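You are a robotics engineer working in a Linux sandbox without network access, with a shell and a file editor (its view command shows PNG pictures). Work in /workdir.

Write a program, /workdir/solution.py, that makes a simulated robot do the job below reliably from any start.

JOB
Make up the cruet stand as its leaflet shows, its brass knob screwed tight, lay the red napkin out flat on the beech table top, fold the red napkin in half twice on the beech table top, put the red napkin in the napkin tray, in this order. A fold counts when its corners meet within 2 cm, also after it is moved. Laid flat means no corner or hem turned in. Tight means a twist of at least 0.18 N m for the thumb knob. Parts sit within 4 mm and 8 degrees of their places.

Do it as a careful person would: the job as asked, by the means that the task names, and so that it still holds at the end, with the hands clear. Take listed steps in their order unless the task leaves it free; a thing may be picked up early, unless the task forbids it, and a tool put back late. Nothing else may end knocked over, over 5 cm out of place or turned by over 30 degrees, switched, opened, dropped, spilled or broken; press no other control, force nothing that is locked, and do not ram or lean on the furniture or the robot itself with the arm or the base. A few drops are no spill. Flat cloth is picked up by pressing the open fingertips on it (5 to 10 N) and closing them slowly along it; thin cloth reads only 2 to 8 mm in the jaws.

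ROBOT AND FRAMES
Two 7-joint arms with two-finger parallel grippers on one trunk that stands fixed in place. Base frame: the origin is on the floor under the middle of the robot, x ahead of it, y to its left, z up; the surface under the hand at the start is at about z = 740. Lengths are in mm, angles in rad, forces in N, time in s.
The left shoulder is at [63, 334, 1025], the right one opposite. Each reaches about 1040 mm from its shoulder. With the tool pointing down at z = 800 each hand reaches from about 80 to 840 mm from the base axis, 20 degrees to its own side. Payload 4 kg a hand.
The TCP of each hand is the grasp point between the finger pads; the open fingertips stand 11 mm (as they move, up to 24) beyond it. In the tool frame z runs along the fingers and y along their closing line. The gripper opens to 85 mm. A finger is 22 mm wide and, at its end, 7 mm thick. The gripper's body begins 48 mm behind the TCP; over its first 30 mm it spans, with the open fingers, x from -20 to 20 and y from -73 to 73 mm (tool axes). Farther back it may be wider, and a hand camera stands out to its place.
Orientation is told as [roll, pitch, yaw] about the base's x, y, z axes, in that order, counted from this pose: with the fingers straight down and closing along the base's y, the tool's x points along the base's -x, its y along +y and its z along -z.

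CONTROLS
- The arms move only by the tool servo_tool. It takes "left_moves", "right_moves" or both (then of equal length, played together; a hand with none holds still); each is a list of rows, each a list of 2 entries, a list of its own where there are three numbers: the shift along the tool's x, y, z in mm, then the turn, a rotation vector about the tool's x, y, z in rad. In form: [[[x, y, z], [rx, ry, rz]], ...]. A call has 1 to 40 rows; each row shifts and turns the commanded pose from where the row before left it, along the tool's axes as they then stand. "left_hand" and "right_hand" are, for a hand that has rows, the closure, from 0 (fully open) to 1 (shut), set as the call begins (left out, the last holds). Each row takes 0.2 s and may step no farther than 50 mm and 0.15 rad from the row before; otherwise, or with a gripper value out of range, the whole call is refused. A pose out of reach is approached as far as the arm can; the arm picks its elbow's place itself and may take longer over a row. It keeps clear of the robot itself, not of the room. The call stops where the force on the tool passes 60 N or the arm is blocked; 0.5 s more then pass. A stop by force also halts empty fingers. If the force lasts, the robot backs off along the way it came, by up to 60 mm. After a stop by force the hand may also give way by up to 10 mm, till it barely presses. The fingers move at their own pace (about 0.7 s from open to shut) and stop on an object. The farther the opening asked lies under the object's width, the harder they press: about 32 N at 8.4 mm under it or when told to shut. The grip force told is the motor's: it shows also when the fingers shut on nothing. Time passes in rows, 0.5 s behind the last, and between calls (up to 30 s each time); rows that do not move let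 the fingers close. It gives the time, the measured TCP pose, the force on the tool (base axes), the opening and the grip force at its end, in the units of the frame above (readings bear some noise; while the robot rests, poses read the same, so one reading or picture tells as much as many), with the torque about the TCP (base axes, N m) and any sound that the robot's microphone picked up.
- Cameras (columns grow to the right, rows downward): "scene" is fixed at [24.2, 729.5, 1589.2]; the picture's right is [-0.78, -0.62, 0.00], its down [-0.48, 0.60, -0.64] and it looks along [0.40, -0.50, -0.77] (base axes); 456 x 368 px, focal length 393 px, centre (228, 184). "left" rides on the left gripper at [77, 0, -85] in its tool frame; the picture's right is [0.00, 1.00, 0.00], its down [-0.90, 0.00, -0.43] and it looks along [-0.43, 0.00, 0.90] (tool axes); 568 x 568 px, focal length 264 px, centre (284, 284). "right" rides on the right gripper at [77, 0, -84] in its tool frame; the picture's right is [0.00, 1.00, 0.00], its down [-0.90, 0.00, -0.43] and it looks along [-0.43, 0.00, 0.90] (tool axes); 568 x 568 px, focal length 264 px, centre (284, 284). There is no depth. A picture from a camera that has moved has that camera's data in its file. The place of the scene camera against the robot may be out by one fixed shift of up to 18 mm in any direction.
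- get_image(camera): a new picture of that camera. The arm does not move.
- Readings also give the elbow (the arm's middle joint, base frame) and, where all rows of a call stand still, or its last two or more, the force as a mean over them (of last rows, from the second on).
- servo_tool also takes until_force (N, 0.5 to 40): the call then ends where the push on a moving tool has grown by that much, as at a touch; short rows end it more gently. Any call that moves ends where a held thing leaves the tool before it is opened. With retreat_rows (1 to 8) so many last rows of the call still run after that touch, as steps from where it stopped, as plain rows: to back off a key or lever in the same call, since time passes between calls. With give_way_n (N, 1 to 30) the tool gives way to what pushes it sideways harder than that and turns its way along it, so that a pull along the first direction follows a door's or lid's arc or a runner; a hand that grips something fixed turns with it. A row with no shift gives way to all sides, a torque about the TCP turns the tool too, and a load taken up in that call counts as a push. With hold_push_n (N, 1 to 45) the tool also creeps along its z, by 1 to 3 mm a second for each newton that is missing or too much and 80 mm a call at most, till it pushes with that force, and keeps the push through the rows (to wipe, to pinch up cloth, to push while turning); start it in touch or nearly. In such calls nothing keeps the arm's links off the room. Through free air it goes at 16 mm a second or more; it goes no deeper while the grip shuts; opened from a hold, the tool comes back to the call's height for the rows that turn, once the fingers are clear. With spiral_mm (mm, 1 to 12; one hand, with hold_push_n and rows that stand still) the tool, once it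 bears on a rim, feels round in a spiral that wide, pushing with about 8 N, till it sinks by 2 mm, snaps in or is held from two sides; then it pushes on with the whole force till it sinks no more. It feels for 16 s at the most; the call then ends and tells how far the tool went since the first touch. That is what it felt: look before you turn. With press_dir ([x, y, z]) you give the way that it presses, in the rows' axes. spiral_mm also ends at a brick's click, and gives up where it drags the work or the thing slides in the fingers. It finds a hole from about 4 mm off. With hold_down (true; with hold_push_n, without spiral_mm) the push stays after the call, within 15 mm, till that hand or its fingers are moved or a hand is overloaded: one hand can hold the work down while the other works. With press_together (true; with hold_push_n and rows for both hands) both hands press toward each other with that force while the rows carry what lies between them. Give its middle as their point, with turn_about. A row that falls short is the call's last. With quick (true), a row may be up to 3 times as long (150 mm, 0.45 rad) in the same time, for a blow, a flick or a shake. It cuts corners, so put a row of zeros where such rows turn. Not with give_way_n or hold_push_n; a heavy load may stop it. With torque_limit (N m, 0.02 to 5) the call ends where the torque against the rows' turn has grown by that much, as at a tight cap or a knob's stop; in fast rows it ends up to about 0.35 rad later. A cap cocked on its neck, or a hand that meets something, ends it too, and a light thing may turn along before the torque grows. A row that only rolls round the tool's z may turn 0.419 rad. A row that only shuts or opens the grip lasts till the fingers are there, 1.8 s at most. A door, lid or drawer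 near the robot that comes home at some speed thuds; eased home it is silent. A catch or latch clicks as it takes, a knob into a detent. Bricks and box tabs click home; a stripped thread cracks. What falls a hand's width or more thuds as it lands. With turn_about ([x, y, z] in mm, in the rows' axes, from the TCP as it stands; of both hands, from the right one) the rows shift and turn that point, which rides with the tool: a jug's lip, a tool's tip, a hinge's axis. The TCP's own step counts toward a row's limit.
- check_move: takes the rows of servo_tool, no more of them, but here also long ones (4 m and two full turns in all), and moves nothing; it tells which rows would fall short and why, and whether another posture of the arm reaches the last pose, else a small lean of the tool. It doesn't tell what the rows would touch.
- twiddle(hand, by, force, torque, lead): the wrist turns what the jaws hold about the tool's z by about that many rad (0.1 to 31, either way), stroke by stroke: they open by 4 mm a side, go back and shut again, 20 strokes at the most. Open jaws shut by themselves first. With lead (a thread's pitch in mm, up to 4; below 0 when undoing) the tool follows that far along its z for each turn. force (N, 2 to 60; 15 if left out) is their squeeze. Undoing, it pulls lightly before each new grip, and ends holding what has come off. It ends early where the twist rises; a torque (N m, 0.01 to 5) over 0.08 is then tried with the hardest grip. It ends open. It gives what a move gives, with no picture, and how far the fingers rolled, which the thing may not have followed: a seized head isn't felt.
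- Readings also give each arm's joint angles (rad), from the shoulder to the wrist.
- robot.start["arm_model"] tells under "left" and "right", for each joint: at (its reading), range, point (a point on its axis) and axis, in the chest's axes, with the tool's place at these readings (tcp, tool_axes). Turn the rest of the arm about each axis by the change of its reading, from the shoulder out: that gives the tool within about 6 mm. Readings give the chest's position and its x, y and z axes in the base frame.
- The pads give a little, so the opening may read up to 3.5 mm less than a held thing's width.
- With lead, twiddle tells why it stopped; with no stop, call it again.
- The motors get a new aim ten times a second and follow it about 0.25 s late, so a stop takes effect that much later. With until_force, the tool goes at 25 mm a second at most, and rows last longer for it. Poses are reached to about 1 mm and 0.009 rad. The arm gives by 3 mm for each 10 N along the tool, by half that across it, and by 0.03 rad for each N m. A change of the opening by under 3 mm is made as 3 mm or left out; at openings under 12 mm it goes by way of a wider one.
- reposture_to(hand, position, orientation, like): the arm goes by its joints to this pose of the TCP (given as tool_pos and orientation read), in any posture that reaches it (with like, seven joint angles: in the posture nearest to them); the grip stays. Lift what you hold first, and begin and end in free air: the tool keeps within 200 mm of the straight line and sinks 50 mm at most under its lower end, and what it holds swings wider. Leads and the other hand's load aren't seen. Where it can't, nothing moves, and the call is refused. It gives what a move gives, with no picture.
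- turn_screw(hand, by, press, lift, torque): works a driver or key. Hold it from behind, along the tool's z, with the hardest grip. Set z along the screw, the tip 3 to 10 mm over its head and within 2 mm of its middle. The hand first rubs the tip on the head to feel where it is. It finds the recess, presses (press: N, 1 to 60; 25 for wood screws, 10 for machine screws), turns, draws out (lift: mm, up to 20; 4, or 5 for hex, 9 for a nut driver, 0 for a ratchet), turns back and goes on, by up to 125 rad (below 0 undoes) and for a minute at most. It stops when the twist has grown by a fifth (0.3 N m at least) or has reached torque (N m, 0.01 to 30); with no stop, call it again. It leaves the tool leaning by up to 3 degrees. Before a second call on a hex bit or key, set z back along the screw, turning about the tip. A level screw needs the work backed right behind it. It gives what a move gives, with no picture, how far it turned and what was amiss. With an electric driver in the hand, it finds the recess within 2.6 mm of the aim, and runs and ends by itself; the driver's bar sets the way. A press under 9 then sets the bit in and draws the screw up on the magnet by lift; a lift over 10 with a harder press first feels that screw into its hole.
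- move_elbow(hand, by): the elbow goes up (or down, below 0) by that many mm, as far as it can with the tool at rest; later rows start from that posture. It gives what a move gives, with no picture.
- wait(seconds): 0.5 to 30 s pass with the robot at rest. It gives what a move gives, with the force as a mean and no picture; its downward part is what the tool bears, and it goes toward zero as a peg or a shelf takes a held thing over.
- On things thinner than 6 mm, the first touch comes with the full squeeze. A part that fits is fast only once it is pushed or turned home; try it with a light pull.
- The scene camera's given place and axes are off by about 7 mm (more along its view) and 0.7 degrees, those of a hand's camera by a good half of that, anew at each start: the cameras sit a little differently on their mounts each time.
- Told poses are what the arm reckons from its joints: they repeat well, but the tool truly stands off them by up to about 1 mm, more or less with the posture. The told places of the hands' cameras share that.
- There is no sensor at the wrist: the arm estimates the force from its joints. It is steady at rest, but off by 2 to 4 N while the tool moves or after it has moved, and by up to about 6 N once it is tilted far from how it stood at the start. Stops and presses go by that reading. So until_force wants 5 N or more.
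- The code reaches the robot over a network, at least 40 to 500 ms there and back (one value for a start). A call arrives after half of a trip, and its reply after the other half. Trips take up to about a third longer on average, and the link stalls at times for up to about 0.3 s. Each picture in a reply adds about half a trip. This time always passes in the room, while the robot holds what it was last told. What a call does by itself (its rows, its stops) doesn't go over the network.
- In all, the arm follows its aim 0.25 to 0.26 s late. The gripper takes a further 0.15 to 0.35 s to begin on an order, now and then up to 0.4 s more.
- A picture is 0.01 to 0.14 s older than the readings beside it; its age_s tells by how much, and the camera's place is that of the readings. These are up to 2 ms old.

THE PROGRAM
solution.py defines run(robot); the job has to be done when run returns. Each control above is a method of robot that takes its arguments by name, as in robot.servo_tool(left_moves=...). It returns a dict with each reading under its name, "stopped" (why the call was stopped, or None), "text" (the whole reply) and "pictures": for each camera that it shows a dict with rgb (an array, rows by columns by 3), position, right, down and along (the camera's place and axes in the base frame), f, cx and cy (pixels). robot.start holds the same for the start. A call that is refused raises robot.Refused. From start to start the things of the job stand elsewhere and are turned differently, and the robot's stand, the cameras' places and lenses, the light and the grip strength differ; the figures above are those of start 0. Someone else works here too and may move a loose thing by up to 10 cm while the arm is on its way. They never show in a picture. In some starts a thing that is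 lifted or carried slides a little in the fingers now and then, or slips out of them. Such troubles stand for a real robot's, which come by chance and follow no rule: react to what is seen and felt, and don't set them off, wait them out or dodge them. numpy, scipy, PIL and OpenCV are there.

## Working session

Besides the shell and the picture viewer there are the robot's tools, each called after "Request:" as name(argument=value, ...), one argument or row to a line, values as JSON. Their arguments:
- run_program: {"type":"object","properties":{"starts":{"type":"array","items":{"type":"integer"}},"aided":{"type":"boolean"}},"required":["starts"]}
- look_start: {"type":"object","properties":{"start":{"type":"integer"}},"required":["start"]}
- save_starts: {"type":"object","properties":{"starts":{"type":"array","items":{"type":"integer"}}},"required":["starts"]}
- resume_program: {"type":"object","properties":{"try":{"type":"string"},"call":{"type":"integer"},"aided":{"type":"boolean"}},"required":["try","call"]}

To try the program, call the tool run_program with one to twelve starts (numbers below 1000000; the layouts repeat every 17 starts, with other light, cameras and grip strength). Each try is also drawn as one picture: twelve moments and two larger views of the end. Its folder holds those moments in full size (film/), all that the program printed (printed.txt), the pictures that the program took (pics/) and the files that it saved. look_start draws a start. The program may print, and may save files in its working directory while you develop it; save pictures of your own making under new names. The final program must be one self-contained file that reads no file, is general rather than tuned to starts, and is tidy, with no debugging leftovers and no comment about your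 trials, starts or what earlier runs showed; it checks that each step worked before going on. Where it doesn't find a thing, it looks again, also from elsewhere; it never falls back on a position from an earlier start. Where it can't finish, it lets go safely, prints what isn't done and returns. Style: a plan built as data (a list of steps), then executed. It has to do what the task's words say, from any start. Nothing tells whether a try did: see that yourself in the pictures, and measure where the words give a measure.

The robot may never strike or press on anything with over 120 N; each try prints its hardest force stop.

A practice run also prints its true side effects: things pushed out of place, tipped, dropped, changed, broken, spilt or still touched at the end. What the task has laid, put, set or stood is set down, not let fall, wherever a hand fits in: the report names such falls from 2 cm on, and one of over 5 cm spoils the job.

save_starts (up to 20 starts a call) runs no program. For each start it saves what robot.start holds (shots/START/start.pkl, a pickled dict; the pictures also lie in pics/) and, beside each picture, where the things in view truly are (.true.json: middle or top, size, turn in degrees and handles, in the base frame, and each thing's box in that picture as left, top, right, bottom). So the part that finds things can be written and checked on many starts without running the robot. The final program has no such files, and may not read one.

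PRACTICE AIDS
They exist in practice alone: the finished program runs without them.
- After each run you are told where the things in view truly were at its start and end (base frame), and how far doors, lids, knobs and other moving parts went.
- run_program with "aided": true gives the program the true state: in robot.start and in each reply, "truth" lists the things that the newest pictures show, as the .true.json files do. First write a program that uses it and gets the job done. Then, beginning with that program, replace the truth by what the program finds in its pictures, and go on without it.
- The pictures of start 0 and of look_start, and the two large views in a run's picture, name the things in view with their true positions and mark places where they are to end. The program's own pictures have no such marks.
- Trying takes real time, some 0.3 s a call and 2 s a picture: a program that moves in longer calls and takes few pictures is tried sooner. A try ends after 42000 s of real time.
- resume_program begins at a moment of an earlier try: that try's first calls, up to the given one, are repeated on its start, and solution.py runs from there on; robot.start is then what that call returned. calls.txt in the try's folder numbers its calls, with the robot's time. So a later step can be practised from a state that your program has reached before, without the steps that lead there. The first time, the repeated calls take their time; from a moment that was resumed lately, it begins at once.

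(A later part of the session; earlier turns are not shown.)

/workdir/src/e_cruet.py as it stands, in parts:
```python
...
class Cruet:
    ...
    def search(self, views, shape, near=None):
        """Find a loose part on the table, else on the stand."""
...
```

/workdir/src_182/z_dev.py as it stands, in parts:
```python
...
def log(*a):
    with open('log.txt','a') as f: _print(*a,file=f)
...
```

View /workdir/v/a.png

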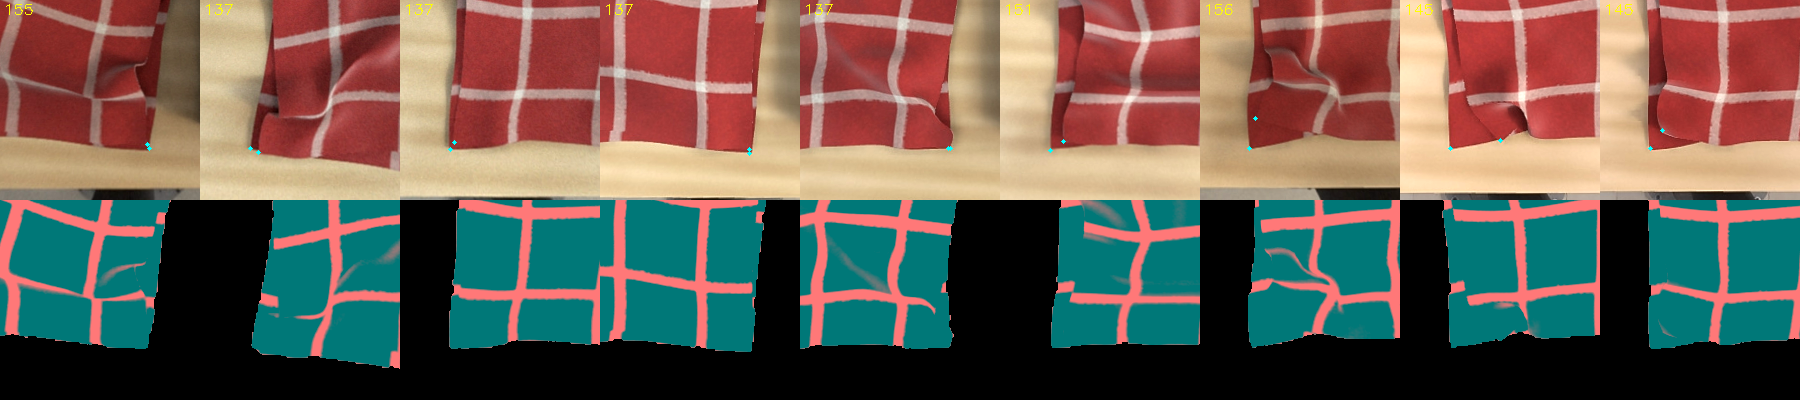

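```bash
cd /workdir && cat > f6.py <<'E'
import re,glob,sys,ast,numpy as np
FR=[308,358,308,258,258,308,308,358,408,358,308,258,258,358,358,308,408]
I=lambda v:' '.join(f'{x:3.0f}' for x in np.ravel(v))
for f in sorted(sum((glob.glob(f'/workdir/runs/{r}*/log.txt') for r in sys.argv[1:]),[])):
    s=int(f.split('start')[1].split('/')[0]); fr=FR[s%17]-10; on=False
    for l in open(f):
        if m:=re.match(r'#\d+ +pic \w+ (\[\[.*\]\])',l): C=np.array(ast.literal_eval(m[1]))
        elif m:=re.match(r'>>   by .*goal \[ *(\S+)',l): g=float(m[1])
        elif m:=re.match(r'>>   way \[ *(\S+) +(\S+)',l): way=float(m[1]); h='L' if float(m[2])>0 else 'R'; on=True; F=[]; C0=C
        elif on and (m:=re.search(r'servo .*F(\[.*?\])',l)): F.append(ast.literal_eval(m[1]))
        elif on and (m:=re.match(r'>> +c0 .*tips (.*)',l)):
            t,w=ast.literal_eval(m[1])[h=='R']; F=np.array(F)[1:]; idx=[i for i in np.argsort(C[:,2]) if abs(C[i,1]-t[1])<80]; sg=1 if h=='L' else -1
            print(s,h,'way%5.2f'%way,'goal',I(g-fr),'tip',I(t[0]-fr),'w',w,'Fx',I([F[:,0].min(),F[:,0].max()]),'Fz',I(F[:,2].max()),'|',' | '.join(f'{i}:'+I([C0[i,0]-fr,C0[i,2]-741])+' >'+I([C[i,0]-fr,sg*(C[i,1]-t[1])]) for i in idx)); on=False
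E
python3 f6.py 180 181 182 | sort -k2,2 -s; grep -n -A14 "def brink" src/c_things.py; grep -n -A22 "^def hand_boxes" src/*.py | cut -d- -f3- | cut -c1-170
```

```text
137 L way-0.15 goal -26 tip -19 w 1.9 Fx   0   2 Fz   3 | 0:-26   1 >-26  10 | 3:-22 -10 >-23  16
137 L way-0.15 goal -26 tip -18 w 1.9 Fx   0   1 Fz   4 | 3:-17   0 >-16  14 | 0:-22  -2 >-20  16
139 L way 0.00 goal -26 tip -19 w 2.2 Fx  -1   2 Fz   2 | 0:-28  -1 >-27  19 | 3:-21  -8 >-20  19
142 L way-0.05 goal -26 tip -18 w 2.0 Fx   0   1 Fz   0 | 1:-24  -1 >-23  12 | 0:-22  -6 >-22  17
143 L way-0.15 goal -28 tip -21 w 1.2 Fx  -3   0 Fz   2 | 1:-24   3 >-21  13 | 0:-14   1 >-11  17
143 L way-0.15 goal -28 tip -20 w 1.7 Fx  -3   0 Fz   1 | 1:-25   3 >-20  14 | 0:-17   1 >-13  17
144 L way-0.20 goal -27 tip -20 w 2.1 Fx   1   4 Fz   2 | 3:-15 -15 >-21  12 | 0:-25  -7 >-26  12
147 L way-0.10 goal -26 tip -18 w 1.9 Fx  -1   2 Fz   2 | 3:-18  -2 >-16  16 | 0:-25  -1 >-25  16
149 L way-0.20 goal -26 tip -19 w 2.1 Fx  -1   1 Fz   2 | 3:-18  -8 >-18  14 | 0:-25  -4 >-25  14
150 L way-0.15 goal -26 tip -18 w 1.7 Fx   0   3 Fz   4 | 1:-24   1 >-23   8 | 0:-22  -3 >-20  16
151 L way-0.05 goal -26 tip -18 w 2.1 Fx   1   2 Fz   3 | 3:-30  -2 >-32   5 | 0:-26  -6 >-26  16
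152 L way-0.20 goal -26 tip -18 w 2.0 Fx  -2   0 Fz   2 | 1:-21   0 >-21  13 | 0:-26  -1 >-25  15
91 L way-0.05 goal -28 tip -19 w 2.1 Fx   2   3 Fz   3 | 1:-27   1 >-25  14 | 0:-26 -11 >-28  15
153 L way-0.05 goal -28 tip -19 w 1.9 Fx  -3  -2 Fz   1 | 0:-30  -8 >-31   9 | 3:-15  -7 >-16  16
155 L way-0.05 goal -28 tip -19 w 2.0 Fx  -1   0 Fz   2 | 0:-30  -7 >-29  18 | 3:-20  -9 >-19  21
157 L way-0.05 goal -28 tip -18 w 2.0 Fx  -2   0 Fz   2 | 1:-25  -6 >-25  14 | 0:-28 -10 >-28  16
157 L way-0.05 goal -32 tip -21 w 2.0 Fx  -2  -1 Fz   2 | 3:-29   0 >-28   9 | 2:-20   0 >-20  17
161 L way-0.20 goal -29 tip -19 w 2.0 Fx   1   2 Fz   2 | 1:-27   1 >-25  16 | 0:-28  -4 >-26  18
162 L way-0.15 goal -30 tip -19 w 2.0 Fx  -1   1 Fz   0 | 0:-30  -4 >-31   6 | 3:-17   4 >-15  20
165 L way-0.05 goal -28 tip -18 w 2.0 Fx  -2   1 Fz   2 | 0:-33 -19 >-40   2 | 3:-23 -18 >-28  17
166 L way-0.20 goal -28 tip -19 w 2.1 Fx  -2   0 Fz   0 | 1:-26   1 >-26   8 | 0:-28   0 >-26  16
137 R way 0.05 goal -26 tip -20 w 1.9 Fx  -1   0 Fz   2 | 2:-21  -4 >-21   1 | 1:-18  -2 >-18   3 | 0:-26  -6 >-22  16 | 3:-24  -2 >-10  25
137 R way 0.05 goal -26 tip -21 w 2.4 Fx  -2  -1 Fz   4 | 1:-13  -8 > -9  21 | 2:-18  -6 >-18  13 | 0:-21   0 >-24  16 | 3:-17  -1 >-20  20
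139 R way 0.10 goal -26 tip -20 w 2.9 Fx   0   2 Fz   1 | 1:-23  -2 >-23   9 | 2:-23  -9 >-24  10 | 3:-14   3 >-17   8 | 0:-21  -1 >-20  19
142 R way 0.05 goal -28 tip -20 w 1.6 Fx   0   2 Fz   4 | 3: -8  -1 > -7   4 | 2:-16  -1 >-16   3 | 0:-17   1 >-19   8 | 1:-15  -3 >-13  18
144 R way-0.05 goal -28 tip -20 w 2.3 Fx   0   1 Fz  -1 | 1:-23  -1 >-22   9 | 3:-22  13 >-22  11 | 2:-15  -4 >-12  19 | 0:-16  20 >-16  22
147 R way 0.05 goal -26 tip -19 w 1.5 Fx  -2   0 Fz   2 | 1:-19  -2 >-19 -11 | 2:-14  -2 >-14  -6 | 0:-17  -5 > -9  18 | 3:-13   9 > -4  26
150 R way 0.00 goal -26 tip -18 w 2.7 Fx   0   1 Fz   4 | 1:-27  -7 >-29  10 | 2:-26  -7 >-26  12 | 3:-23  -7 >-23  13 | 0:-25  -4 >-28  17
151 R way 0.05 goal -28 tip -21 w 1.3 Fx   1   4 Fz   2 | 1:  1   0 >  1  14 | 2:-10  -2 > -8  17 | 3:-19 -15 >-20   9 | 0: -9   0 > -6  15
152 R way-0.20 goal -26 tip -18 w 3.2 Fx   1   2 Fz   2 | 3:-19 -11 >-18  16 | 2:-27  -4 >-26  15 | 1:-23   2 >-22  16 | 0:-28   4 >-27  14
91 R way 0.00 goal -39 tip -21 w 3.7 Fx  -1   0 Fz   3 | 3:-23 -26 >-19  15 | 2:-24 -26 >-30  26 | 0:-27 -19 >-33  27 | 1:-22 -23 >-27  30
153 R way 0.05 goal -34 tip -20 w 3.1 Fx  -2   0 Fz   4 | 1:-29 -14 >-33  13 | 0:-30  -6 >-31  15 | 2:-24 -17 >-26  16 | 3:-16   1 >-16  18
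155 R way 0.10 goal -36 tip -24 w 2.3 Fx  -4  -2 Fz   1 | 2:-18 -23 >-25  25 | 1:-25 -32 >-20   1 | 0:-20 -16 >-16  26 | 3:-17  -3 >-14  24
161 R way 0.00 goal -33 tip -19 w 3.3 Fx   0   2 Fz  -3 | 0:-27 -10 >-41  14 | 2:-26 -10 >-28  19 | 3:-16 -10 >-15  22 | 1:-18  -8 >-26  23
162 R way 0.00 goal -34 tip -19 w 3.2 Fx  -1   0 Fz   2 | 0:-32   4 >-31  14 | 2:-23 -15 >-25  19 | 1:-26 -14 >-29  19 | 3:-15   5 >-13  22
165 R way 0.10 goal -35 tip -23 w 3.3 Fx   0   2 Fz   2 | 0:-37  -6 >-39  13 | 2:-19  -7 >-10  16 | 1:-22  -7 >-22  22 | 3:-22  -2 >-24  20
379:    def brink(self, view, near):
380-        """Where the front edge is, as a close view shows it beside a point."""
381-        xs = self.front + np.arange(-10, 24, 0.5)
382-        pixels = view.project(mesh(xs, near[1] + np.arange(-15, 60, 3), TABLE))
383-        steps = [ndimage.gaussian_filter1d(pick(view.colours()[..., channel], pixels), 2, axis=0, order=1) for channel in range(3)]
384-        return xs[np.argmax(np.abs(np.median(steps, 2)).T @ [1, 2, 2])]
385-
386-    def leaflet_cloud(self):
387-        face = mesh(np.arange(0, 100, 3.0), np.arange(self.leaflet_span[0] - 5, self.leaflet_span[1] + 15, 10), 0)
388-        face[..., 2] = 2.7 * face[..., 0]
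389-        return face.reshape(-1, 3) + [self.leaflet_foot, 0, TABLE]
390-
391-    def may_bear(self, points):
392-        """Where a loose part can rest: on the beech top or the table beside it, off the leaflet and the basket."""
393-        x, y = points[..., 0], points[..., 1]
src/b_vision.py:45:def hand_boxes(opening):
    """The gripper as boxes (lowest corner, highest corner) in the tool frame."""
    gap, tip = opening / 2, tip_reach(opening)
    finger = [((-11, gap, tip - 8), (11, gap + 7.5, tip)), ((-11, gap, tip - 30), (11, gap + 12, tip - 8)),
              ((-14, gap, tip - 48), (14, gap + 22, tip - 30))]
    mirrored = [((low[0], -high[1], low[2]), (high[0], -low[1], high[2])) for low, high in finger]
    wide = 62 + 0.13 * opening
    rest = [((-20, -wide + 14, -48), (20, -gap, tip - 48)), ((-20, gap, -48), (20, wide - 14, tip - 48)),
            ((-20, -wide, -78), (20, wide, -48)), ((-44, -wide, -110), (44, wide, -78)),
            ((-48, -48, -300), (48, 48, -110)), ((40, -26, -125), (100, 26, -70))]
    return np.array(finger + mirrored + rest, float)


def clearance(position, axes, opening, cloud):
    """The least distance between the gripper in this pose and a cloud of points."""
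    boxes, local = hand_boxes(opening), (cloud - position) @ axes
    gaps = np.maximum(np.maximum(boxes[:, :1] - local, local - boxes[:, 1:]), 0)
    return float(np.linalg.norm(gaps, axis=2).min())


def droop(axes, opening):
    """How far the gripper's lowest corner hangs under the TCP."""
    return float(-(hand_boxes(opening) * axes[2]).min(1).sum(1).min())
```

```bash
cd /workdir && ls && wc -l src/* && cat mk.sh && cat fin.py
```

```text
__pycache__
cal016.pkl
cm.sh
cr.sh
cz.py
ds
ds.py
ds2
ds2.py
dv.py
e1.py
e2.py
e3.py
ears.py
exp
f1.py
f2.py
f3.py
f4.py
f5.py
f6.py
fin.py
fl.py
fm.sh
fs.py
g1.py
g2.py
g3.py
g4.py
g5.py
gl.sh
ho.py
jq.py
k10.py
k78.py
k9.py
la.sh
lg.sh
lib0.py
lib1.py
lp.py
m.py
mk.sh
mm.sh
mont.py
pics
pk.py
pv.py
pw.py
rows.npy
rs.sh
runs
sh.sh
shots
solution.py
sq.py
src
src_158
src_169
src_176
src_179
src_180
src_182
start0
sub.py
tl.py
truth.py
v
v2.py
v3.py
v4.py
var.txt
vars.txt
vv.py
w1.py
   264 src/a_core.py
   225 src/b_vision.py
   396 src/c_things.py
    74 src/d_place.py
   555 src/e_cruet.py
    70 src/f_boxes.py
   149 src/f_cloth.py
   295 src/g_hands.py
   440 src/h_napkin.py
    71 src/y_plan.py
    38 src/z_dev.py
  2577 total
#!/bin/bash
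cd /workdir; (cat src/[a-y]_*.py src/z_dev.py; echo "S=${S:-0}"; cat "$@") > solution.py; python3 -m py_compile solution.py
"""final build: strip the development hooks"""
import glob,re,ast
src=''.join(open(f).read() for f in sorted(glob.glob('/workdir/src/[a-y]_*.py')))
out=[l for l in src.split('\n') if not re.match(r'\s*(DEV|log)\(',l)]
s='\n'.join(out); assert 'DEV' not in s and '_n[' not in s and not re.search(r'(?<![.\w])log\(',s)
tree=ast.parse(s); open('/workdir/solution.py','w').write(s)
names=[n.name for n in ast.walk(tree) if isinstance(n,(ast.FunctionDef,ast.ClassDef))]+[t.id for n in tree.body if isinstance(n,ast.Assign) for x in n.targets for t in ast.walk(x) if isinstance(t,ast.Name)]
print('unused:',[n for n in names if len(re.findall(r'\b'+n+r'\b',s))<2 and n not in('run','__init__')])
for f in ast.walk(tree):
    if isinstance(f,ast.FunctionDef):
        st={n.id for n in ast.walk(f) if isinstance(n,ast.Name) and isinstance(n.ctx,ast.Store)}|{a.arg for a in f.args.args}; ld={n.id for n in ast.walk(f) if isinstance(n,ast.Name) and isinstance(n.ctx,ast.Load)}
        if st-ld-{'_','self'}: print('unused in',f.name,st-ld-{'_','self'})
import builtins
known=set(dir(builtins))|{n.id for n in ast.walk(tree) if isinstance(n,ast.Name) and isinstance(n.ctx,ast.Store)}|set(names)|{a.arg for a in ast.walk(tree) if isinstance(a,ast.arg)}|{a.asname or a.name for a in ast.walk(tree) if isinstance(a,ast.alias)}|{h.name for h in ast.walk(tree) if isinstance(h,ast.ExceptHandler)}
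print('undefined:',{n.id for n in ast.walk(tree) if isinstance(n,ast.Name)}-known,'lines',len(out),'widest',max(map(len,out)))
```

```bash
cd /workdir && cat src/h_napkin.py
```

```text
# ---------------------------------------------------------------- the napkin's steps

HALF = SIDE / 2


class Napkin:
    """Spreading, folding and stowing the napkin."""

    def __init__(self, place, cruet):
        self.place, self.body, self.cruet = place, place.body, cruet
        self.hands = ClothHands(place)
        self.tray = self.basket = self.spot = self.cloth = self.jutting = None
        self.surveys, self.stalls, self.folded, self.ply, self.depth = 0, 0, False, 2.2, 0

    # ---- looking

    def survey(self):
        """Find the tray and the basket, and choose the spot on the beech top with the most room."""
        place = self.place
        aside = 45 * heading(2.4 * self.surveys) * min(self.surveys, 1)
        self.surveys += 1
        self.body.heeds_losses = False
        place.park("left")
        views = [place.view_from("right", aside + [x, y, 1060], down(0, lean))
                 for x, y, lean in ((420, -350, 0), (420, -50, 0), (600, -50, 0.2), (600, -350, 0.2))]
        if self.spot is None:
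            calibrate(place.eyes["right"], views)
        self.tray, self.basket = (find_box(views, kind, place.table) for kind in (TRAY, BASKET))
        spots = mesh(max(place.table.front + 180, 480) + np.arange(0, 30, 10),
                     place.table.left - np.arange(340, 560, 5), LYING).reshape(-1, 3)
        cloud = self.obstacles()
        room = (np.abs(spots[:, None, :2] - cloud[None, cloud[:, 2] < 790, :2]) - [30, 0]).max(2).min(1)
        self.spot = spots[np.argmax(np.minimum(room, 215) - 0.15 * np.abs(spots[:, 1] - 30))]

    def obstacles(self):
        return np.vstack([self.cruet.obstacles(None)[::3], *(part for box in (self.tray, self.basket) for part in (box.cloud(), box.lid()))])

    def look(self):
        """The napkin as it shows from over the work spot, else from other sides."""
        self.hands.part()
        self.place.park("left")
        views = [self.place.view_from("right", at(self.spot, 1040), TOOL_DOWN)]
        for aside in ([120, -220, 0], [-60, -220, 0], [0, 120, 0], None):
            try:
                self.cloth = Cloth(views, self.spot, 480)
                if self.cloth.is_whole() or aside is None:
                    return self.cloth
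            except Failed:
                if aside is None:
                    raise
            views.append(self.place.view_from("right", at(self.spot + aside, 1060), down(0, 0.2 * (aside[0] > 0))))

    # ---- spreading

    def draw_out(self, box):
        """Drag the napkin from a box onto the work spot by a bit of it that lies in a corner."""
        place, hands, hand = self.place, self.hands, "right"
        yaw = bearing(box.middle - self.body.arms[hand].shoulder)
        views = [place.view_from(hand, at(box.middle - 110 * heading(yaw), 930), down(yaw, 0.25))]
        if box is self.basket:
            box = self.basket = find_box(views, BASKET, place.table)
        heap, goal = Cloth(views, box.middle, 170, box.kind.floor + 8), self.spot + [-135, 165, 0]
        corner = min((box.point(box.kind.half * signs, box.kind.floor) for signs in itertools.product((1, -1), repeat=2)),
                     key=lambda point: apart(point, goal - 65 * LEFTWARD))
        closing = box.axes[:, 1]
        axes, rim = hands.level_axes(hand, corner, closing), box.cloud()
        spots = heap.plane[::3, ::3].reshape(-1, 3) + UP * (11 * abs(axes[2, 0]) - 8)
        spots = spots[np.all([heap.covers(spots + by * closing) for by in (-20, 0, 20)], 0) & (box.outside_by(spots) < -12)]
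        point = next((spot for spot in spots[np.argsort(np.linalg.norm(spots - corner, axis=1))]
                      if clearance(*tips_at(spot, axes, 36), 36, rim) > 7), None)
        if point is None:
            raise Failed(f"the fingers find no place to take the napkin in the {box.kind.name}")
        hands.pinch(heap, {hand: point}, closing, {hand: axes}, 36)
        self.drag(hand, point, closing, goal)

    def drag(self, hand, point, closing, goal, height=75):
        """Draw the pinched napkin to a point of the table, at first so high above it, and let go."""
        hands, way, axes = self.hands, unit(at(goal - point, 0)), self.body.aim[hand][1]
        stops = (at(point + min(9000 / height, apart(point, goal) / 2) * way, TABLE + height),
                 at(goal - min(100, apart(point, goal) / 3) * way, TABLE + max(35, height / 3.6)), at(goal, TABLE + 10))

        def winds_up(turned):
            poses = [hands.reaching(hand, stop, turned) for stop in stops]
            return any(abs(self.body.foresee(hand, poses[:count])[0][6]) > 2.7 for count in (1, 2, 3))

        yaws = wrap(2 * (bearing(way) - bearing(closing))) / 2 + np.array(sorted(np.arange(-2.4, 2.5, 0.3), key=abs))
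        choices = [down(bearing(axes[:, 1]) - np.pi / 2 + yaw) for yaw in yaws if abs(yaw) < 2]
        turned = next(itertools.filterfalse(winds_up, choices), axes)
        hands.lead({hand: at(hands.tips(hand), TABLE + min(height, 200))}, {hand: axes})
        for stop in stops:
            hands.lead({hand: stop}, {hand: turned})
        hands.release(hand, heading(bearing(turned[:, 1])))

    def pinch_axes(self, points):
        """Tool axes with which both hands can pinch at {hand: point}, if there are any."""
        line, cloud = unit(points["left"] - points["right"]), self.obstacles()
        poses = {h: self.hands.reaching(h, points[h], facing(line), 48) for h in HANDS}
        stretch = max(self.body.arms[hand].stretch(*pose) for hand, pose in poses.items())
        if apart(*points.values()) > 170 and (abs(line[0]) < 0.8 or stretch < 0.93) and all(
                points[h][0] > self.place.table.front + 12 and abs(pose[1][2, 1]) < 0.04 and pose[1][2, 2] < -0.93
                and clearance(*pose, 48, cloud) > 6 for h, pose in poses.items()):
            return {hand: pose[1] for hand, pose in poses.items()}
        return None

    def holds(self, cloth):
        """Pairs of points to lift the napkin by, the best first: neighbouring corners, else tips far apart.

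        Hung from opposite corners it would fold onto itself, so a lone corner is taken some way along its edge.
        Where it lies double, the fingers nip the very edge, so as to take only the layer that sticks out."""
        options, peaks = [], cloth.peaks()
        pairs = list(itertools.permutations(peaks, 2))
        double = cloth.area < 0.6 * SIDE ** 2 and (self.stalls or self.folded) or cloth.area < 0.5 * SIDE ** 2
        ends = [id(first) for first, second in pairs if apart(first.point, second.point) > 400]
        for first, second in pairs:
            gap, points = apart(first.point, second.point), [p.point + 36 * p.inward for p in (first, second)]
            line = unit(second.point - first.point)
            likely = first.likeness > 0.45 or cloth.area > 0.65 * SIDE ** 2 or id(second) in ends and cloth.area > 0.4 * SIDE ** 2
            if likely and 0.45 < first.inward @ line < 0.9 and 250 < gap < 345:
                inward = across(line) * np.sign(across(line) @ first.inward)
                points = [peak.point + along * line + 10 * inward for peak, along in ((first, 35), (second, -35))]
                options.append((1000 + 200 * (first.likeness + second.likeness) - abs(gap - SIDE) / 2,
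                                [cloth.edge(point + 15 * inward, -inward) - 3 * inward if double and id(peak) not in ends
                                 else point for peak, point in zip((first, second), points)]))
                continue
            if first.likeness > 0.65 and gap > 345:
                for sign in (1, -1):
                    edge, inward = (turn(UP * side * np.pi / 4) @ first.inward for side in (sign, -sign))
                    length = apart(first.point, cloth.edge(first.point + 12 * first.inward, edge))
                    options.append((gap + length, [first.point + np.clip(length - 22, 21, 105) * edge + 26 * inward, points[1]]))
            options.append((gap, points))
        for peak, sign in itertools.product(peaks, (1, -1)):
            end = cloth.straight_end(peak.point, sign)
            length, line = apart(peak.point, end), unit(end - peak.point)
            if peak.likeness > 0.65 and 225 < length < 345 and not double:
                inward = across(line) * np.sign(across(line) @ peak.inward)
                options.append((250 + length, [cloth.edge(peak.point + along * line + 25 * inward, -inward) + 10 * inward
                                               for along in (35, length - 15)]))
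        holds = []
        for _, points in sorted(options, key=lambda option: -option[0]):
            points = dict(zip(HANDS, sorted(points, key=lambda point: -point[1])))
            if apart(*points.values()) > 0.6 * max(apart(*p) for _, p in options) and self.pinch_axes(points) \
                    and all(max(apart(points[h], other[h]) for h in HANDS) > 40 for other in holds):
                holds.append(points)
        return holds

    def thickest(self, cloth, points):
        """How thick a pinch may be: a nip at the very edge is to take one layer only."""
        return np.inf if cloth.covers(np.array(list(points.values()))).any() else self.ply + 0.25

    def gather(self, cloth):
        """Drag the napkin onto the work spot with one hand, by the bit nearest to where that is to end."""
        goal, cloud = self.spot + [-135, 165, 0], self.obstacles()
        for peak in sorted(cloth.peaks(), key=lambda peak: apart(peak.point, goal) - 1000 * (apart(peak.point, goal) > 150)):
            point, hand = peak.point + 30 * peak.inward, "left" if peak.point[1] > self.spot[1] + 80 else "right"
            axes = self.hands.level_axes(hand, point, peak.inward)
            if point[0] > self.place.table.front + 12 and min(box.outside_by(point) for box in (self.tray, self.basket)) > 0 \
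                    and clearance(*tips_at(point, axes, 48), 48, cloud) > 6:
                self.place.park(OTHER[hand])
                self.hands.pinch(cloth, {hand: point}, peak.inward, {hand: axes})
                return self.drag(hand, point, peak.inward, goal if apart(point, goal) > 150 else self.spot + [100, -100, 0])
        raise Failed("the fingers find no place to take the napkin")

    def peel(self, cloth):
        """Nip the edge of a bundle beside its best corner and lift it high, so that its layers fall open."""
        goal, cloud = self.spot + [-135, 165, 0], self.obstacles()
        choices = [(peak, turn(UP * sign * np.pi / 4) @ peak.inward, turn(UP * -sign * np.pi / 4) @ peak.inward)
                   for peak in sorted(cloth.peaks(), key=lambda peak: -peak.likeness) for sign in (1, -1)]
        for peak, edge, inward in choices[self.stalls // 3 % 4:] + choices:
            point = cloth.edge(peak.point + 30 * edge + 30 * inward, -inward) - 3 * inward
            hand = "left" if point[1] > self.spot[1] + 80 else "right"
            axes = self.hands.level_axes(hand, point, edge)
            if point[0] > self.place.table.front + 12 and clearance(*tips_at(point, axes, 48), 48, cloud) > 6:
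                self.place.park(OTHER[hand])
                self.hands.pinch(cloth, {hand: point}, edge, {hand: axes}, thickest=self.thickest(cloth, {hand: point}))
                return self.drag(hand, self.spot + [130, -130, 0], edge, goal, 340)
        raise Failed("the fingers find no place to take the napkin")

    def take(self, cloth, points):
        """Pinch the napkin with both hands, closing along the line between them."""
        hands, line = self.hands, unit(points["left"] - points["right"])
        hands.pinch(cloth, points, line, {h: hands.reaching(h, points[h], facing(line), 48)[1] for h in HANDS},
                    thickest=self.thickest(cloth, points))
        DEV(self, "pinched", 2)

    def hang(self, points, widest):
        """Lift the napkin by two points and pull it taut between them over the work spot; tells the hands' distance."""
        hands, span = self.hands, apart(*points.values())
        hands.carry(sum(points.values()) / 2, unit(points["left"] - points["right"]), span, 110, 25)
        hands.carry(self.spot, LEFTWARD, span - 15, 335, 30)
        return hands.tauten(self.spot, 335, widest)

    def draw_down(self, span, way):
        """Lay the hanging napkin onto the work spot, drawing it one way along a lane with room for the hands.

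        Hung by two corners and drawn ahead, it goes over the table's edge, which combs its lower corners out."""
        if way[0] > 0 and 205 < span < 262:
            start = at([self.place.table.front - 32, self.spot[1]], LYING)
            end = self.spot[0] + 145 - start[0]
            profile = (0, 320), (0, 190), (90, 160), (200, 115), (end - 70, 60), (end, 10)
        else:
            hang = np.interp(span, [240, 340], [SIDE - 25, 235])
            start = np.maximum(self.spot - way * (hang - 90), [305, -np.inf, 0])
            profile = (0, hang + 30), (0, hang - 3), (70, hang - 38), (0.52 * hang, 0.58 * hang), (hang - 30, 60), (hang + 55, 10)
        stops, cloud = [(start + along * way, height) for along, height in profile], self.obstacles()

        def worth(lane):
            shift, slack = lane
            room = min(clearance(*tips_at(at(middle + (shift + sign * (span - slack + 52) / 2) * LEFTWARD, TABLE + height),
                                          down(np.pi), 52), 52, cloud) for middle, height in stops[3:] for sign in (1, -1))
            return min(room, 20) - 0.02 * abs(shift - max(span / 2 - 130, 0)) - 0.1 * slack

        shift, slack = max(itertools.product(np.arange(-60, 91, 15), (0, 40, 80, 120)), key=worth)
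        for middle, height in stops[:-1]:
            self.hands.carry(middle + shift * LEFTWARD, LEFTWARD, span - slack, height)
        self.hands.set_down(stops[-1][0] + shift * LEFTWARD, way, span - slack, (-18, -17, -14, -4, 0))

    def hem(self, cloth, outward):
        """Where the hands take the two corners of the spread napkin's far or near hem."""
        corners = {hand: cloth.corner(outward, sign * cloth.directions()[1]) for hand, sign in SIDES.items()}
        line, outward = crosswise(corners, outward)
        return {h: cloth.edge(corners[h] - 35 * sign * line - 25 * outward, outward) - 10 * outward for h, sign in SIDES.items()}

    def lay_flat(self):
        """Hang the napkin up and lay it down till it is spread, with no corner turned in."""
        for _ in range(14):
            before, cloth = self.cloth, self.look()
            self.stalls = self.stalls + 1 if before and abs(cloth.area - before.area) < 0.06 * SIDE ** 2 else 0
            spread, holds, ahead = cloth.area / SIDE ** 2, self.holds(cloth), cloth.directions()[0]
            flaws = cloth.flaws(0.55) if spread > 0.88 else []
            ways = sorted((-ahead, ahead), key=lambda way: sum(way @ flaw > 0 for flaw in flaws)) if spread > 0.88 else ()
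            holds = [hem for hem in (self.hem(cloth, way) for way in ways) if self.pinch_axes(hem)][:1 + (self.stalls > 3)] or holds
            points = holds[self.stalls // 2 % len(holds)] if holds else None
            DEV(self, "look", 1, cloth, points)
            log(">>   flaws", len(flaws), [round(p.likeness * 100) for p in cloth.peaks()])
            if spread > 0.915 and not flaws:
                return
            boxes = [box for box in (self.basket, self.tray) if np.mean(box.outside_by(cloth.outline) < 10) > 0.6]
            if boxes:
                self.draw_out(boxes[0])
            elif spread < 0.28 and (self.folded or self.stalls % 3 == 2):
                self.peel(cloth)
            elif points:
                way = AHEAD * np.sign(across(points["left"] - points["right"]) @ (cloth.middle - points["left"]))
                self.take(cloth, points)
                self.draw_down(self.hang(points, 380), AHEAD if flaws and self.stalls else way)
            else:
                self.gather(cloth)
            self.folded = self.folded and bool(boxes)
        raise Failed("the napkin would not lie flat")

    # ---- folding

    def corners_ahead(self, expected, way, line, within):
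        """The corners that the hands are to fold onto, as their own cameras show them."""
        seen = {h: Cloth([self.place.look(h).unmasked()], expected[h], 140).tip(1.3 * way + sign * line) + way
                for h, sign in SIDES.items()}
        log(">>   goals", *(g.round().astype(int).tolist() for g in seen.values()))
        return {hand: seen[hand] if apart(seen[hand], expected[hand]) < within else expected[hand] for hand in HANDS}

    def fold_once(self):
        """Hang the napkin by its near corners, draw its lower half onto the table over the edge and bring the upper half back."""
        hands, points, way = self.hands, self.hem(self.cloth, -self.cloth.directions()[0]), -AHEAD
        self.take(self.cloth, points)
        if not all(1.4 < self.body.width(hand) < 2.7 for hand in HANDS):
            hands.unpinch(crosswise(points, way)[0])
            raise Failed("the fingers did not take the corners cleanly")
        span = self.hang(points, 270)
        if not 213 < span < 231:
            self.draw_down(span, way)
            raise Failed("the fingers took too much or too little of the corners")
        self.folded, self.ply = True, max(map(self.body.width, HANDS))
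        front = self.place.table.front
        hem = at([front + 36, max(self.tray.cloud()[:, 1].max() + 185, np.interp(front, [250, 400], [90, 30]))], LYING)
        for along, height in ((-68, 320), (-68, 215), (20, 170), (80, 135), (166, 135)):
            hands.carry(hem + along * AHEAD, LEFTWARD, span, height)
        DEV(self, "pulled", 2)
        goals = {hand: hem + sign * HALF * LEFTWARD for hand, sign in SIDES.items()}
        for within, stops in ((0, ((102, 115), (45, 64))), (40, ((20, 45),)), (15, ((12, 38),))):
            goals = self.corners_ahead(goals, -AHEAD, LEFTWARD, within) if within else goals
            DEV(self, "goal", 2)
            line, way = crosswise(goals, way)
            ends = {h: goals[h] - 13 * way - 46 * sign * line for h, sign in SIDES.items()}
            line, way = crosswise(ends, way)
            for back, height in stops:
                hands.carry(sum(ends.values()) / 2 - back * way, line, span, height, 15)
        hands.set_down(sum(ends.values()) / 2, way, min(span, apart(*ends.values())), (12, 5, 0, 0, 0))

    def jut_spot(self, hand, cloth, twist, ys):
        """The first of these places along the table's edge with room for the folded napkin and for the hand that takes its corner."""
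        cloud, side = self.obstacles(), SIDES[hand]
        length = np.ptp(cloth.outline @ cloth.directions()[1])
        for least_yaw, y in itertools.product((-0.01, -0.11, -0.21), ys):
            corner = at([self.place.table.front - JUT[hand], y], LYING)
            ahead, outward = ((cloud - corner) @ turn(UP * twist) * [1, side, 0]).T[:2]
            if not np.any((ahead < HALF + 12) & (-length - 12 < outward) & (outward < 26)) and all(
                    self.hands.clamping(hand, corner + [JUT[hand] - 18, slack, 0], cloud, least_yaw) for slack in (-6, 6)):
                return corner
        raise Failed("there is no room for the napkin at the table's edge")

    def jut(self, hand, twist, ys):
        """Slide the folded napkin till its near corner on this hand's side juts over the table's edge; tells where to take it."""
        place, side, cloth = self.place, SIDES[hand], self.cloth
        goal = self.jut_spot(hand, cloth, twist, ys)
        place.park(OTHER[hand])
        for tries in range(4):
            view = place.view_from(hand, at([place.table.front + 45, cloth.middle[1] + 40 * side], 1000), down(np.pi))
            cloth = self.cloth = Cloth([view], cloth.middle, 330)
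            ahead, left = cloth.directions()
            inner = cloth.edge(cloth.tip(side * left - ahead) + 35 * (ahead - side * left), side * left)
            near = inner - ahead * cloth.extent(inner, -ahead, -side * left, range(10, 30, 3))
            depth = cloth.extent(near + 60 * ahead, ahead, -side * left, range(45, 110, 5))
            brink = place.table.brink(view, near + 60 * side * left)
            if near[0] > brink - 12:
                self.depth = depth
            near = self.jutting = near - ahead * max(self.depth - depth, 0)
            goal[0] = brink - JUT[hand] - self.hands.shortfall
            DEV(self, "jut", 1, cloth)
            log(">>   by", (goal - near).round(), round(twist - bearing(ahead), 2), "depth", round(self.depth), "goal", goal)
            if np.all(np.abs([*(goal - near)[:2], twist - bearing(ahead)]) < np.array([4, 8, 0.05]) * (1 + tries / 3)):
                return cloth.edge(near + (brink - 6 - near[0]) * ahead - 25 * side * left, side * LEFTWARD) * [0, 1, 1] + (brink - 18) * AHEAD
            offset = np.array([85, -80 * side, 0])
            self.hands.slide(hand, near + turn(UP * bearing(ahead)) @ offset, goal + turn(UP * twist) @ offset, (bearing(ahead), twist))
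            cloth.middle = cloth.middle + goal - near
        raise Failed("the corner does not jut over the table's edge")

    def fold_twice(self):
        """Turn the left end of the strip over onto the right end, held by its corners and by its spine."""
        hands, arm = self.hands, self.body.arms["right"]
        ys = np.arange(100, 360, 5)
        easy = max(y for y in ys if arm.stretch(*tips_at([self.place.table.front + 137, y + 15, TABLE], TOOL_DOWN)) < 0.97)
        edge = self.jut("left", 0.17, sorted(ys[ys < easy + 45], key=lambda y: abs(y - easy)))
        ahead, left = self.cloth.directions()
        ends, goals = ({h: self.cloth.corner(way, -sign * ahead) for h, sign in SIDES.items()} for way in (left, -left))
        ends["left"] = self.jutting
        spine = self.cloth.edge(ends["right"] - 20 * ahead - 30 * left, left)
        leaned = [down(bearing(-ahead), lean) for lean in np.arange(0.08, -0.4, -0.04)]
        way = hands.clamp("left", edge, self.obstacles(), self.ply - 0.45)
        hands.clasp(self.cloth, "right", spine, left, next((r for r in leaned if arm.stretch(*tips_at(spine, r)) < 0.985), leaned[-1]))
        held = {hand: hands.tips(hand) for hand in HANDS}
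        yaws = np.array([bearing(way), 2 * bearing(left) - bearing(way)]) + np.pi / 2
        lands = {h: goals[h] + (ends[h] - held[h]) @ left * left + ((held[h] - ends[h]) @ ahead + 6 - 2 * sign) * ahead
                 for h, sign in SIDES.items()}
        for share, lead, lean in ((0.06, 0, 0.65), (0.18, 0, 0.45), (0.33, 0, 0.25), (0.5, 0, 0.1), (0.7, 0.03, 0), (0.85, 0.08, 0)):
            shares = {"left": share, "right": share + lead}
            hands.lead_close({h: at(held[h] + s * (lands[h] - held[h]), TABLE + min(108 * (4 * s * (1 - s)) ** 0.8, 210 - 200 * s))
                              for h, s in shares.items()},
                             {"left": down(np.interp(share, [0.3, 0.9], yaws), lean, -np.pi / 2),
                              "right": turn(AHEAD * 0.62 * share ** 2) @ down(bearing(-ahead), 0.24)})
            DEV(self, f"over{share}")
        hands.release("right", -left, 30)
        self.place.park("right")
        self.land_corner(goals["left"], lands["left"] - goals["left"], left, yaws[1])

    def land_corner(self, goal, tab, left, yaw):
        """Lay the corner in the left hand onto the one under it, the fingers as flat as the room and the reach allow."""
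        hands, arm, cloud = self.hands, self.body.arms["left"], self.obstacles()

        def fits(lean):
            pose = tips_at(goal + tab - 20 * left + (11 + 18 * np.sin(lean)) * UP, down(yaw, lean, np.pi / 2), 36)
            return clearance(*pose, 36, cloud) > 2 and arm.stretch(pose[0] + 70 * UP, pose[1]) < 0.95

        lean = next(filter(fits, np.arange(0.85, 0.3, -0.05)), 0.3)
        for within, stops in ((35, ((17, 25, 0.2),)), (12, ((7, 17, 0.75 * lean), (0, 12, lean)))):
            seen = Cloth([self.place.look("left").unmasked()], goal, 140).tip(across(left) - 1.5 * left)
            log(">>   goal", seen, goal)
            goal = seen if apart(seen, goal) < within else goal
            for back, height, slant in stops:
                hands.lead_close({"left": at(goal + tab + back * left, TABLE + height)}, {"left": down(yaw, slant, np.pi / 2)})
        DEV(self, "landed")
        hands.release("left", -left)
        DEV(self, "open")

    def check_shape(self, length, width):
        """Make sure that the napkin lies as a neat rectangle of this size from left to right and from near to far."""
        cloth = self.look()
        DEV(self, "strip" if length > HALF else "packet", 1, cloth)
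        size = np.array([np.ptp(cloth.outline @ way) for way in cloth.directions()[::-1]])
        log(">>   size", size.round(), round(cloth.area / length / width, 2))
        if np.abs(size - [length, width]).max() > 40 or abs(cloth.area / (length * width) - 1) > 0.25:
            raise Failed("the corners of the napkin do not meet")

    # ---- stowing

    def stow(self):
        """Draw the folded napkin by all four corners over the tray's rim, low, so that its layers stay together."""
        hands, hand = self.hands, "right"
        if self.tray.outside_by(self.cloth.outline).max() < 0:
            return
        tray = self.tray = find_box([self.place.view_from(hand, at(self.tray.middle, 1040), TOOL_DOWN)], TRAY, self.place.table)
        edge = self.jut(hand, -0.08, self.cloth.tip(-LEFTWARD)[1] + np.arange(0, 260, 5))
        way = hands.clamp(hand, edge, self.obstacles(), 1.4, lift=True)
        start, yaw = hands.tips(hand), wrap(4 * tray.angle) / 4
        ahead, right = heading(yaw), heading(yaw - np.pi / 2)
        stops = [(start + [10, -16, 4], 0.8), (start + [70, -66, 24], 0.8)]
        stops += [(tray.middle + back * -ahead + aside * right + height * UP, lean)
                  for back, aside, height, lean in ((-40, -60, 110, 0.5), (0, -12, 95, 0.5), (48, 22, 50, 0.4), (72, 40, 16, 0.25))]
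        for point, lean in stops:
            hands.lead_close({hand: point}, {hand: down(bearing(way) - np.pi / 2, lean, bearing(-way))})
            DEV(self, "drag", 2)
        hands.release(hand, way)

    def check_tray(self):
        """Make sure that the napkin lies in the tray, still folded."""
        view = self.place.view_from("right", at(self.tray.middle, 1000), TOOL_DOWN)
        cloth = self.cloth = Cloth([view], self.tray.middle, 200, TRAY.floor + 6)
        DEV(self, "stowed", 1, cloth)
        size = np.array([np.ptp(cloth.outline @ way) for way in cloth.directions()[::-1]])
        log(">>   size", size.round(), round(cloth.area / HALF ** 2, 2))
        if self.tray.outside_by(cloth.outline).max() > 0 or size.max() > HALF + 50:
            raise Failed("the napkin does not lie folded in the tray")

    def put_down(self):
        """Bring what the hands still hold down onto the table."""
        hands = self.hands
        hands.holding = tuple(hand for hand in hands.holding if not hands.empty([hand]))
        here = {hand: hands.tips(hand) for hand in hands.holding}
        axes, height = {h: self.body.aim[h][1] for h in here}, max((point[2] - TABLE for point in here.values()), default=0)
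        if len(here) == 1 and height > 150:
            hand, = here
            hands.part()
            self.place.park(OTHER[hand])
            self.drag(hand, self.spot + [130, -130, 0], axes[hand][:, 1], self.spot + [-135, 165, 0], 340)
        elif here:
            hands.holding, middle = (), sum(here.values()) / len(here)
            inward = middle + AHEAD * max(self.place.table.front + 40 - min(point[0] for point in here.values()), 0)
            high, low = ((self.spot + 90 * AHEAD, height), (self.spot - 120 * AHEAD, 20)), ((inward, height + 10), (inward, 20))
            for goal, level in high if height > 150 else low:
                hands.lead({h: at(p - middle + goal, TABLE + level) for h, p in here.items()}, axes)

    def let_go(self):
        """Put the napkin down and draw the hands clear, even if a part of that fails."""
        body, hands = self.body, self.hands
        for action in (lambda: body.play({hand: [body.aim[hand]] * 3 for hand in HANDS}), self.put_down,
                       lambda: hands.assume(dict(body.aim), 50), lambda: hands.rise(HANDS, 60), hands.part,
                       *(functools.partial(self.place.withdraw, hand) for hand in HANDS)):
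            with contextlib.suppress(Failed):
                action()
        hands.holding = ()
```

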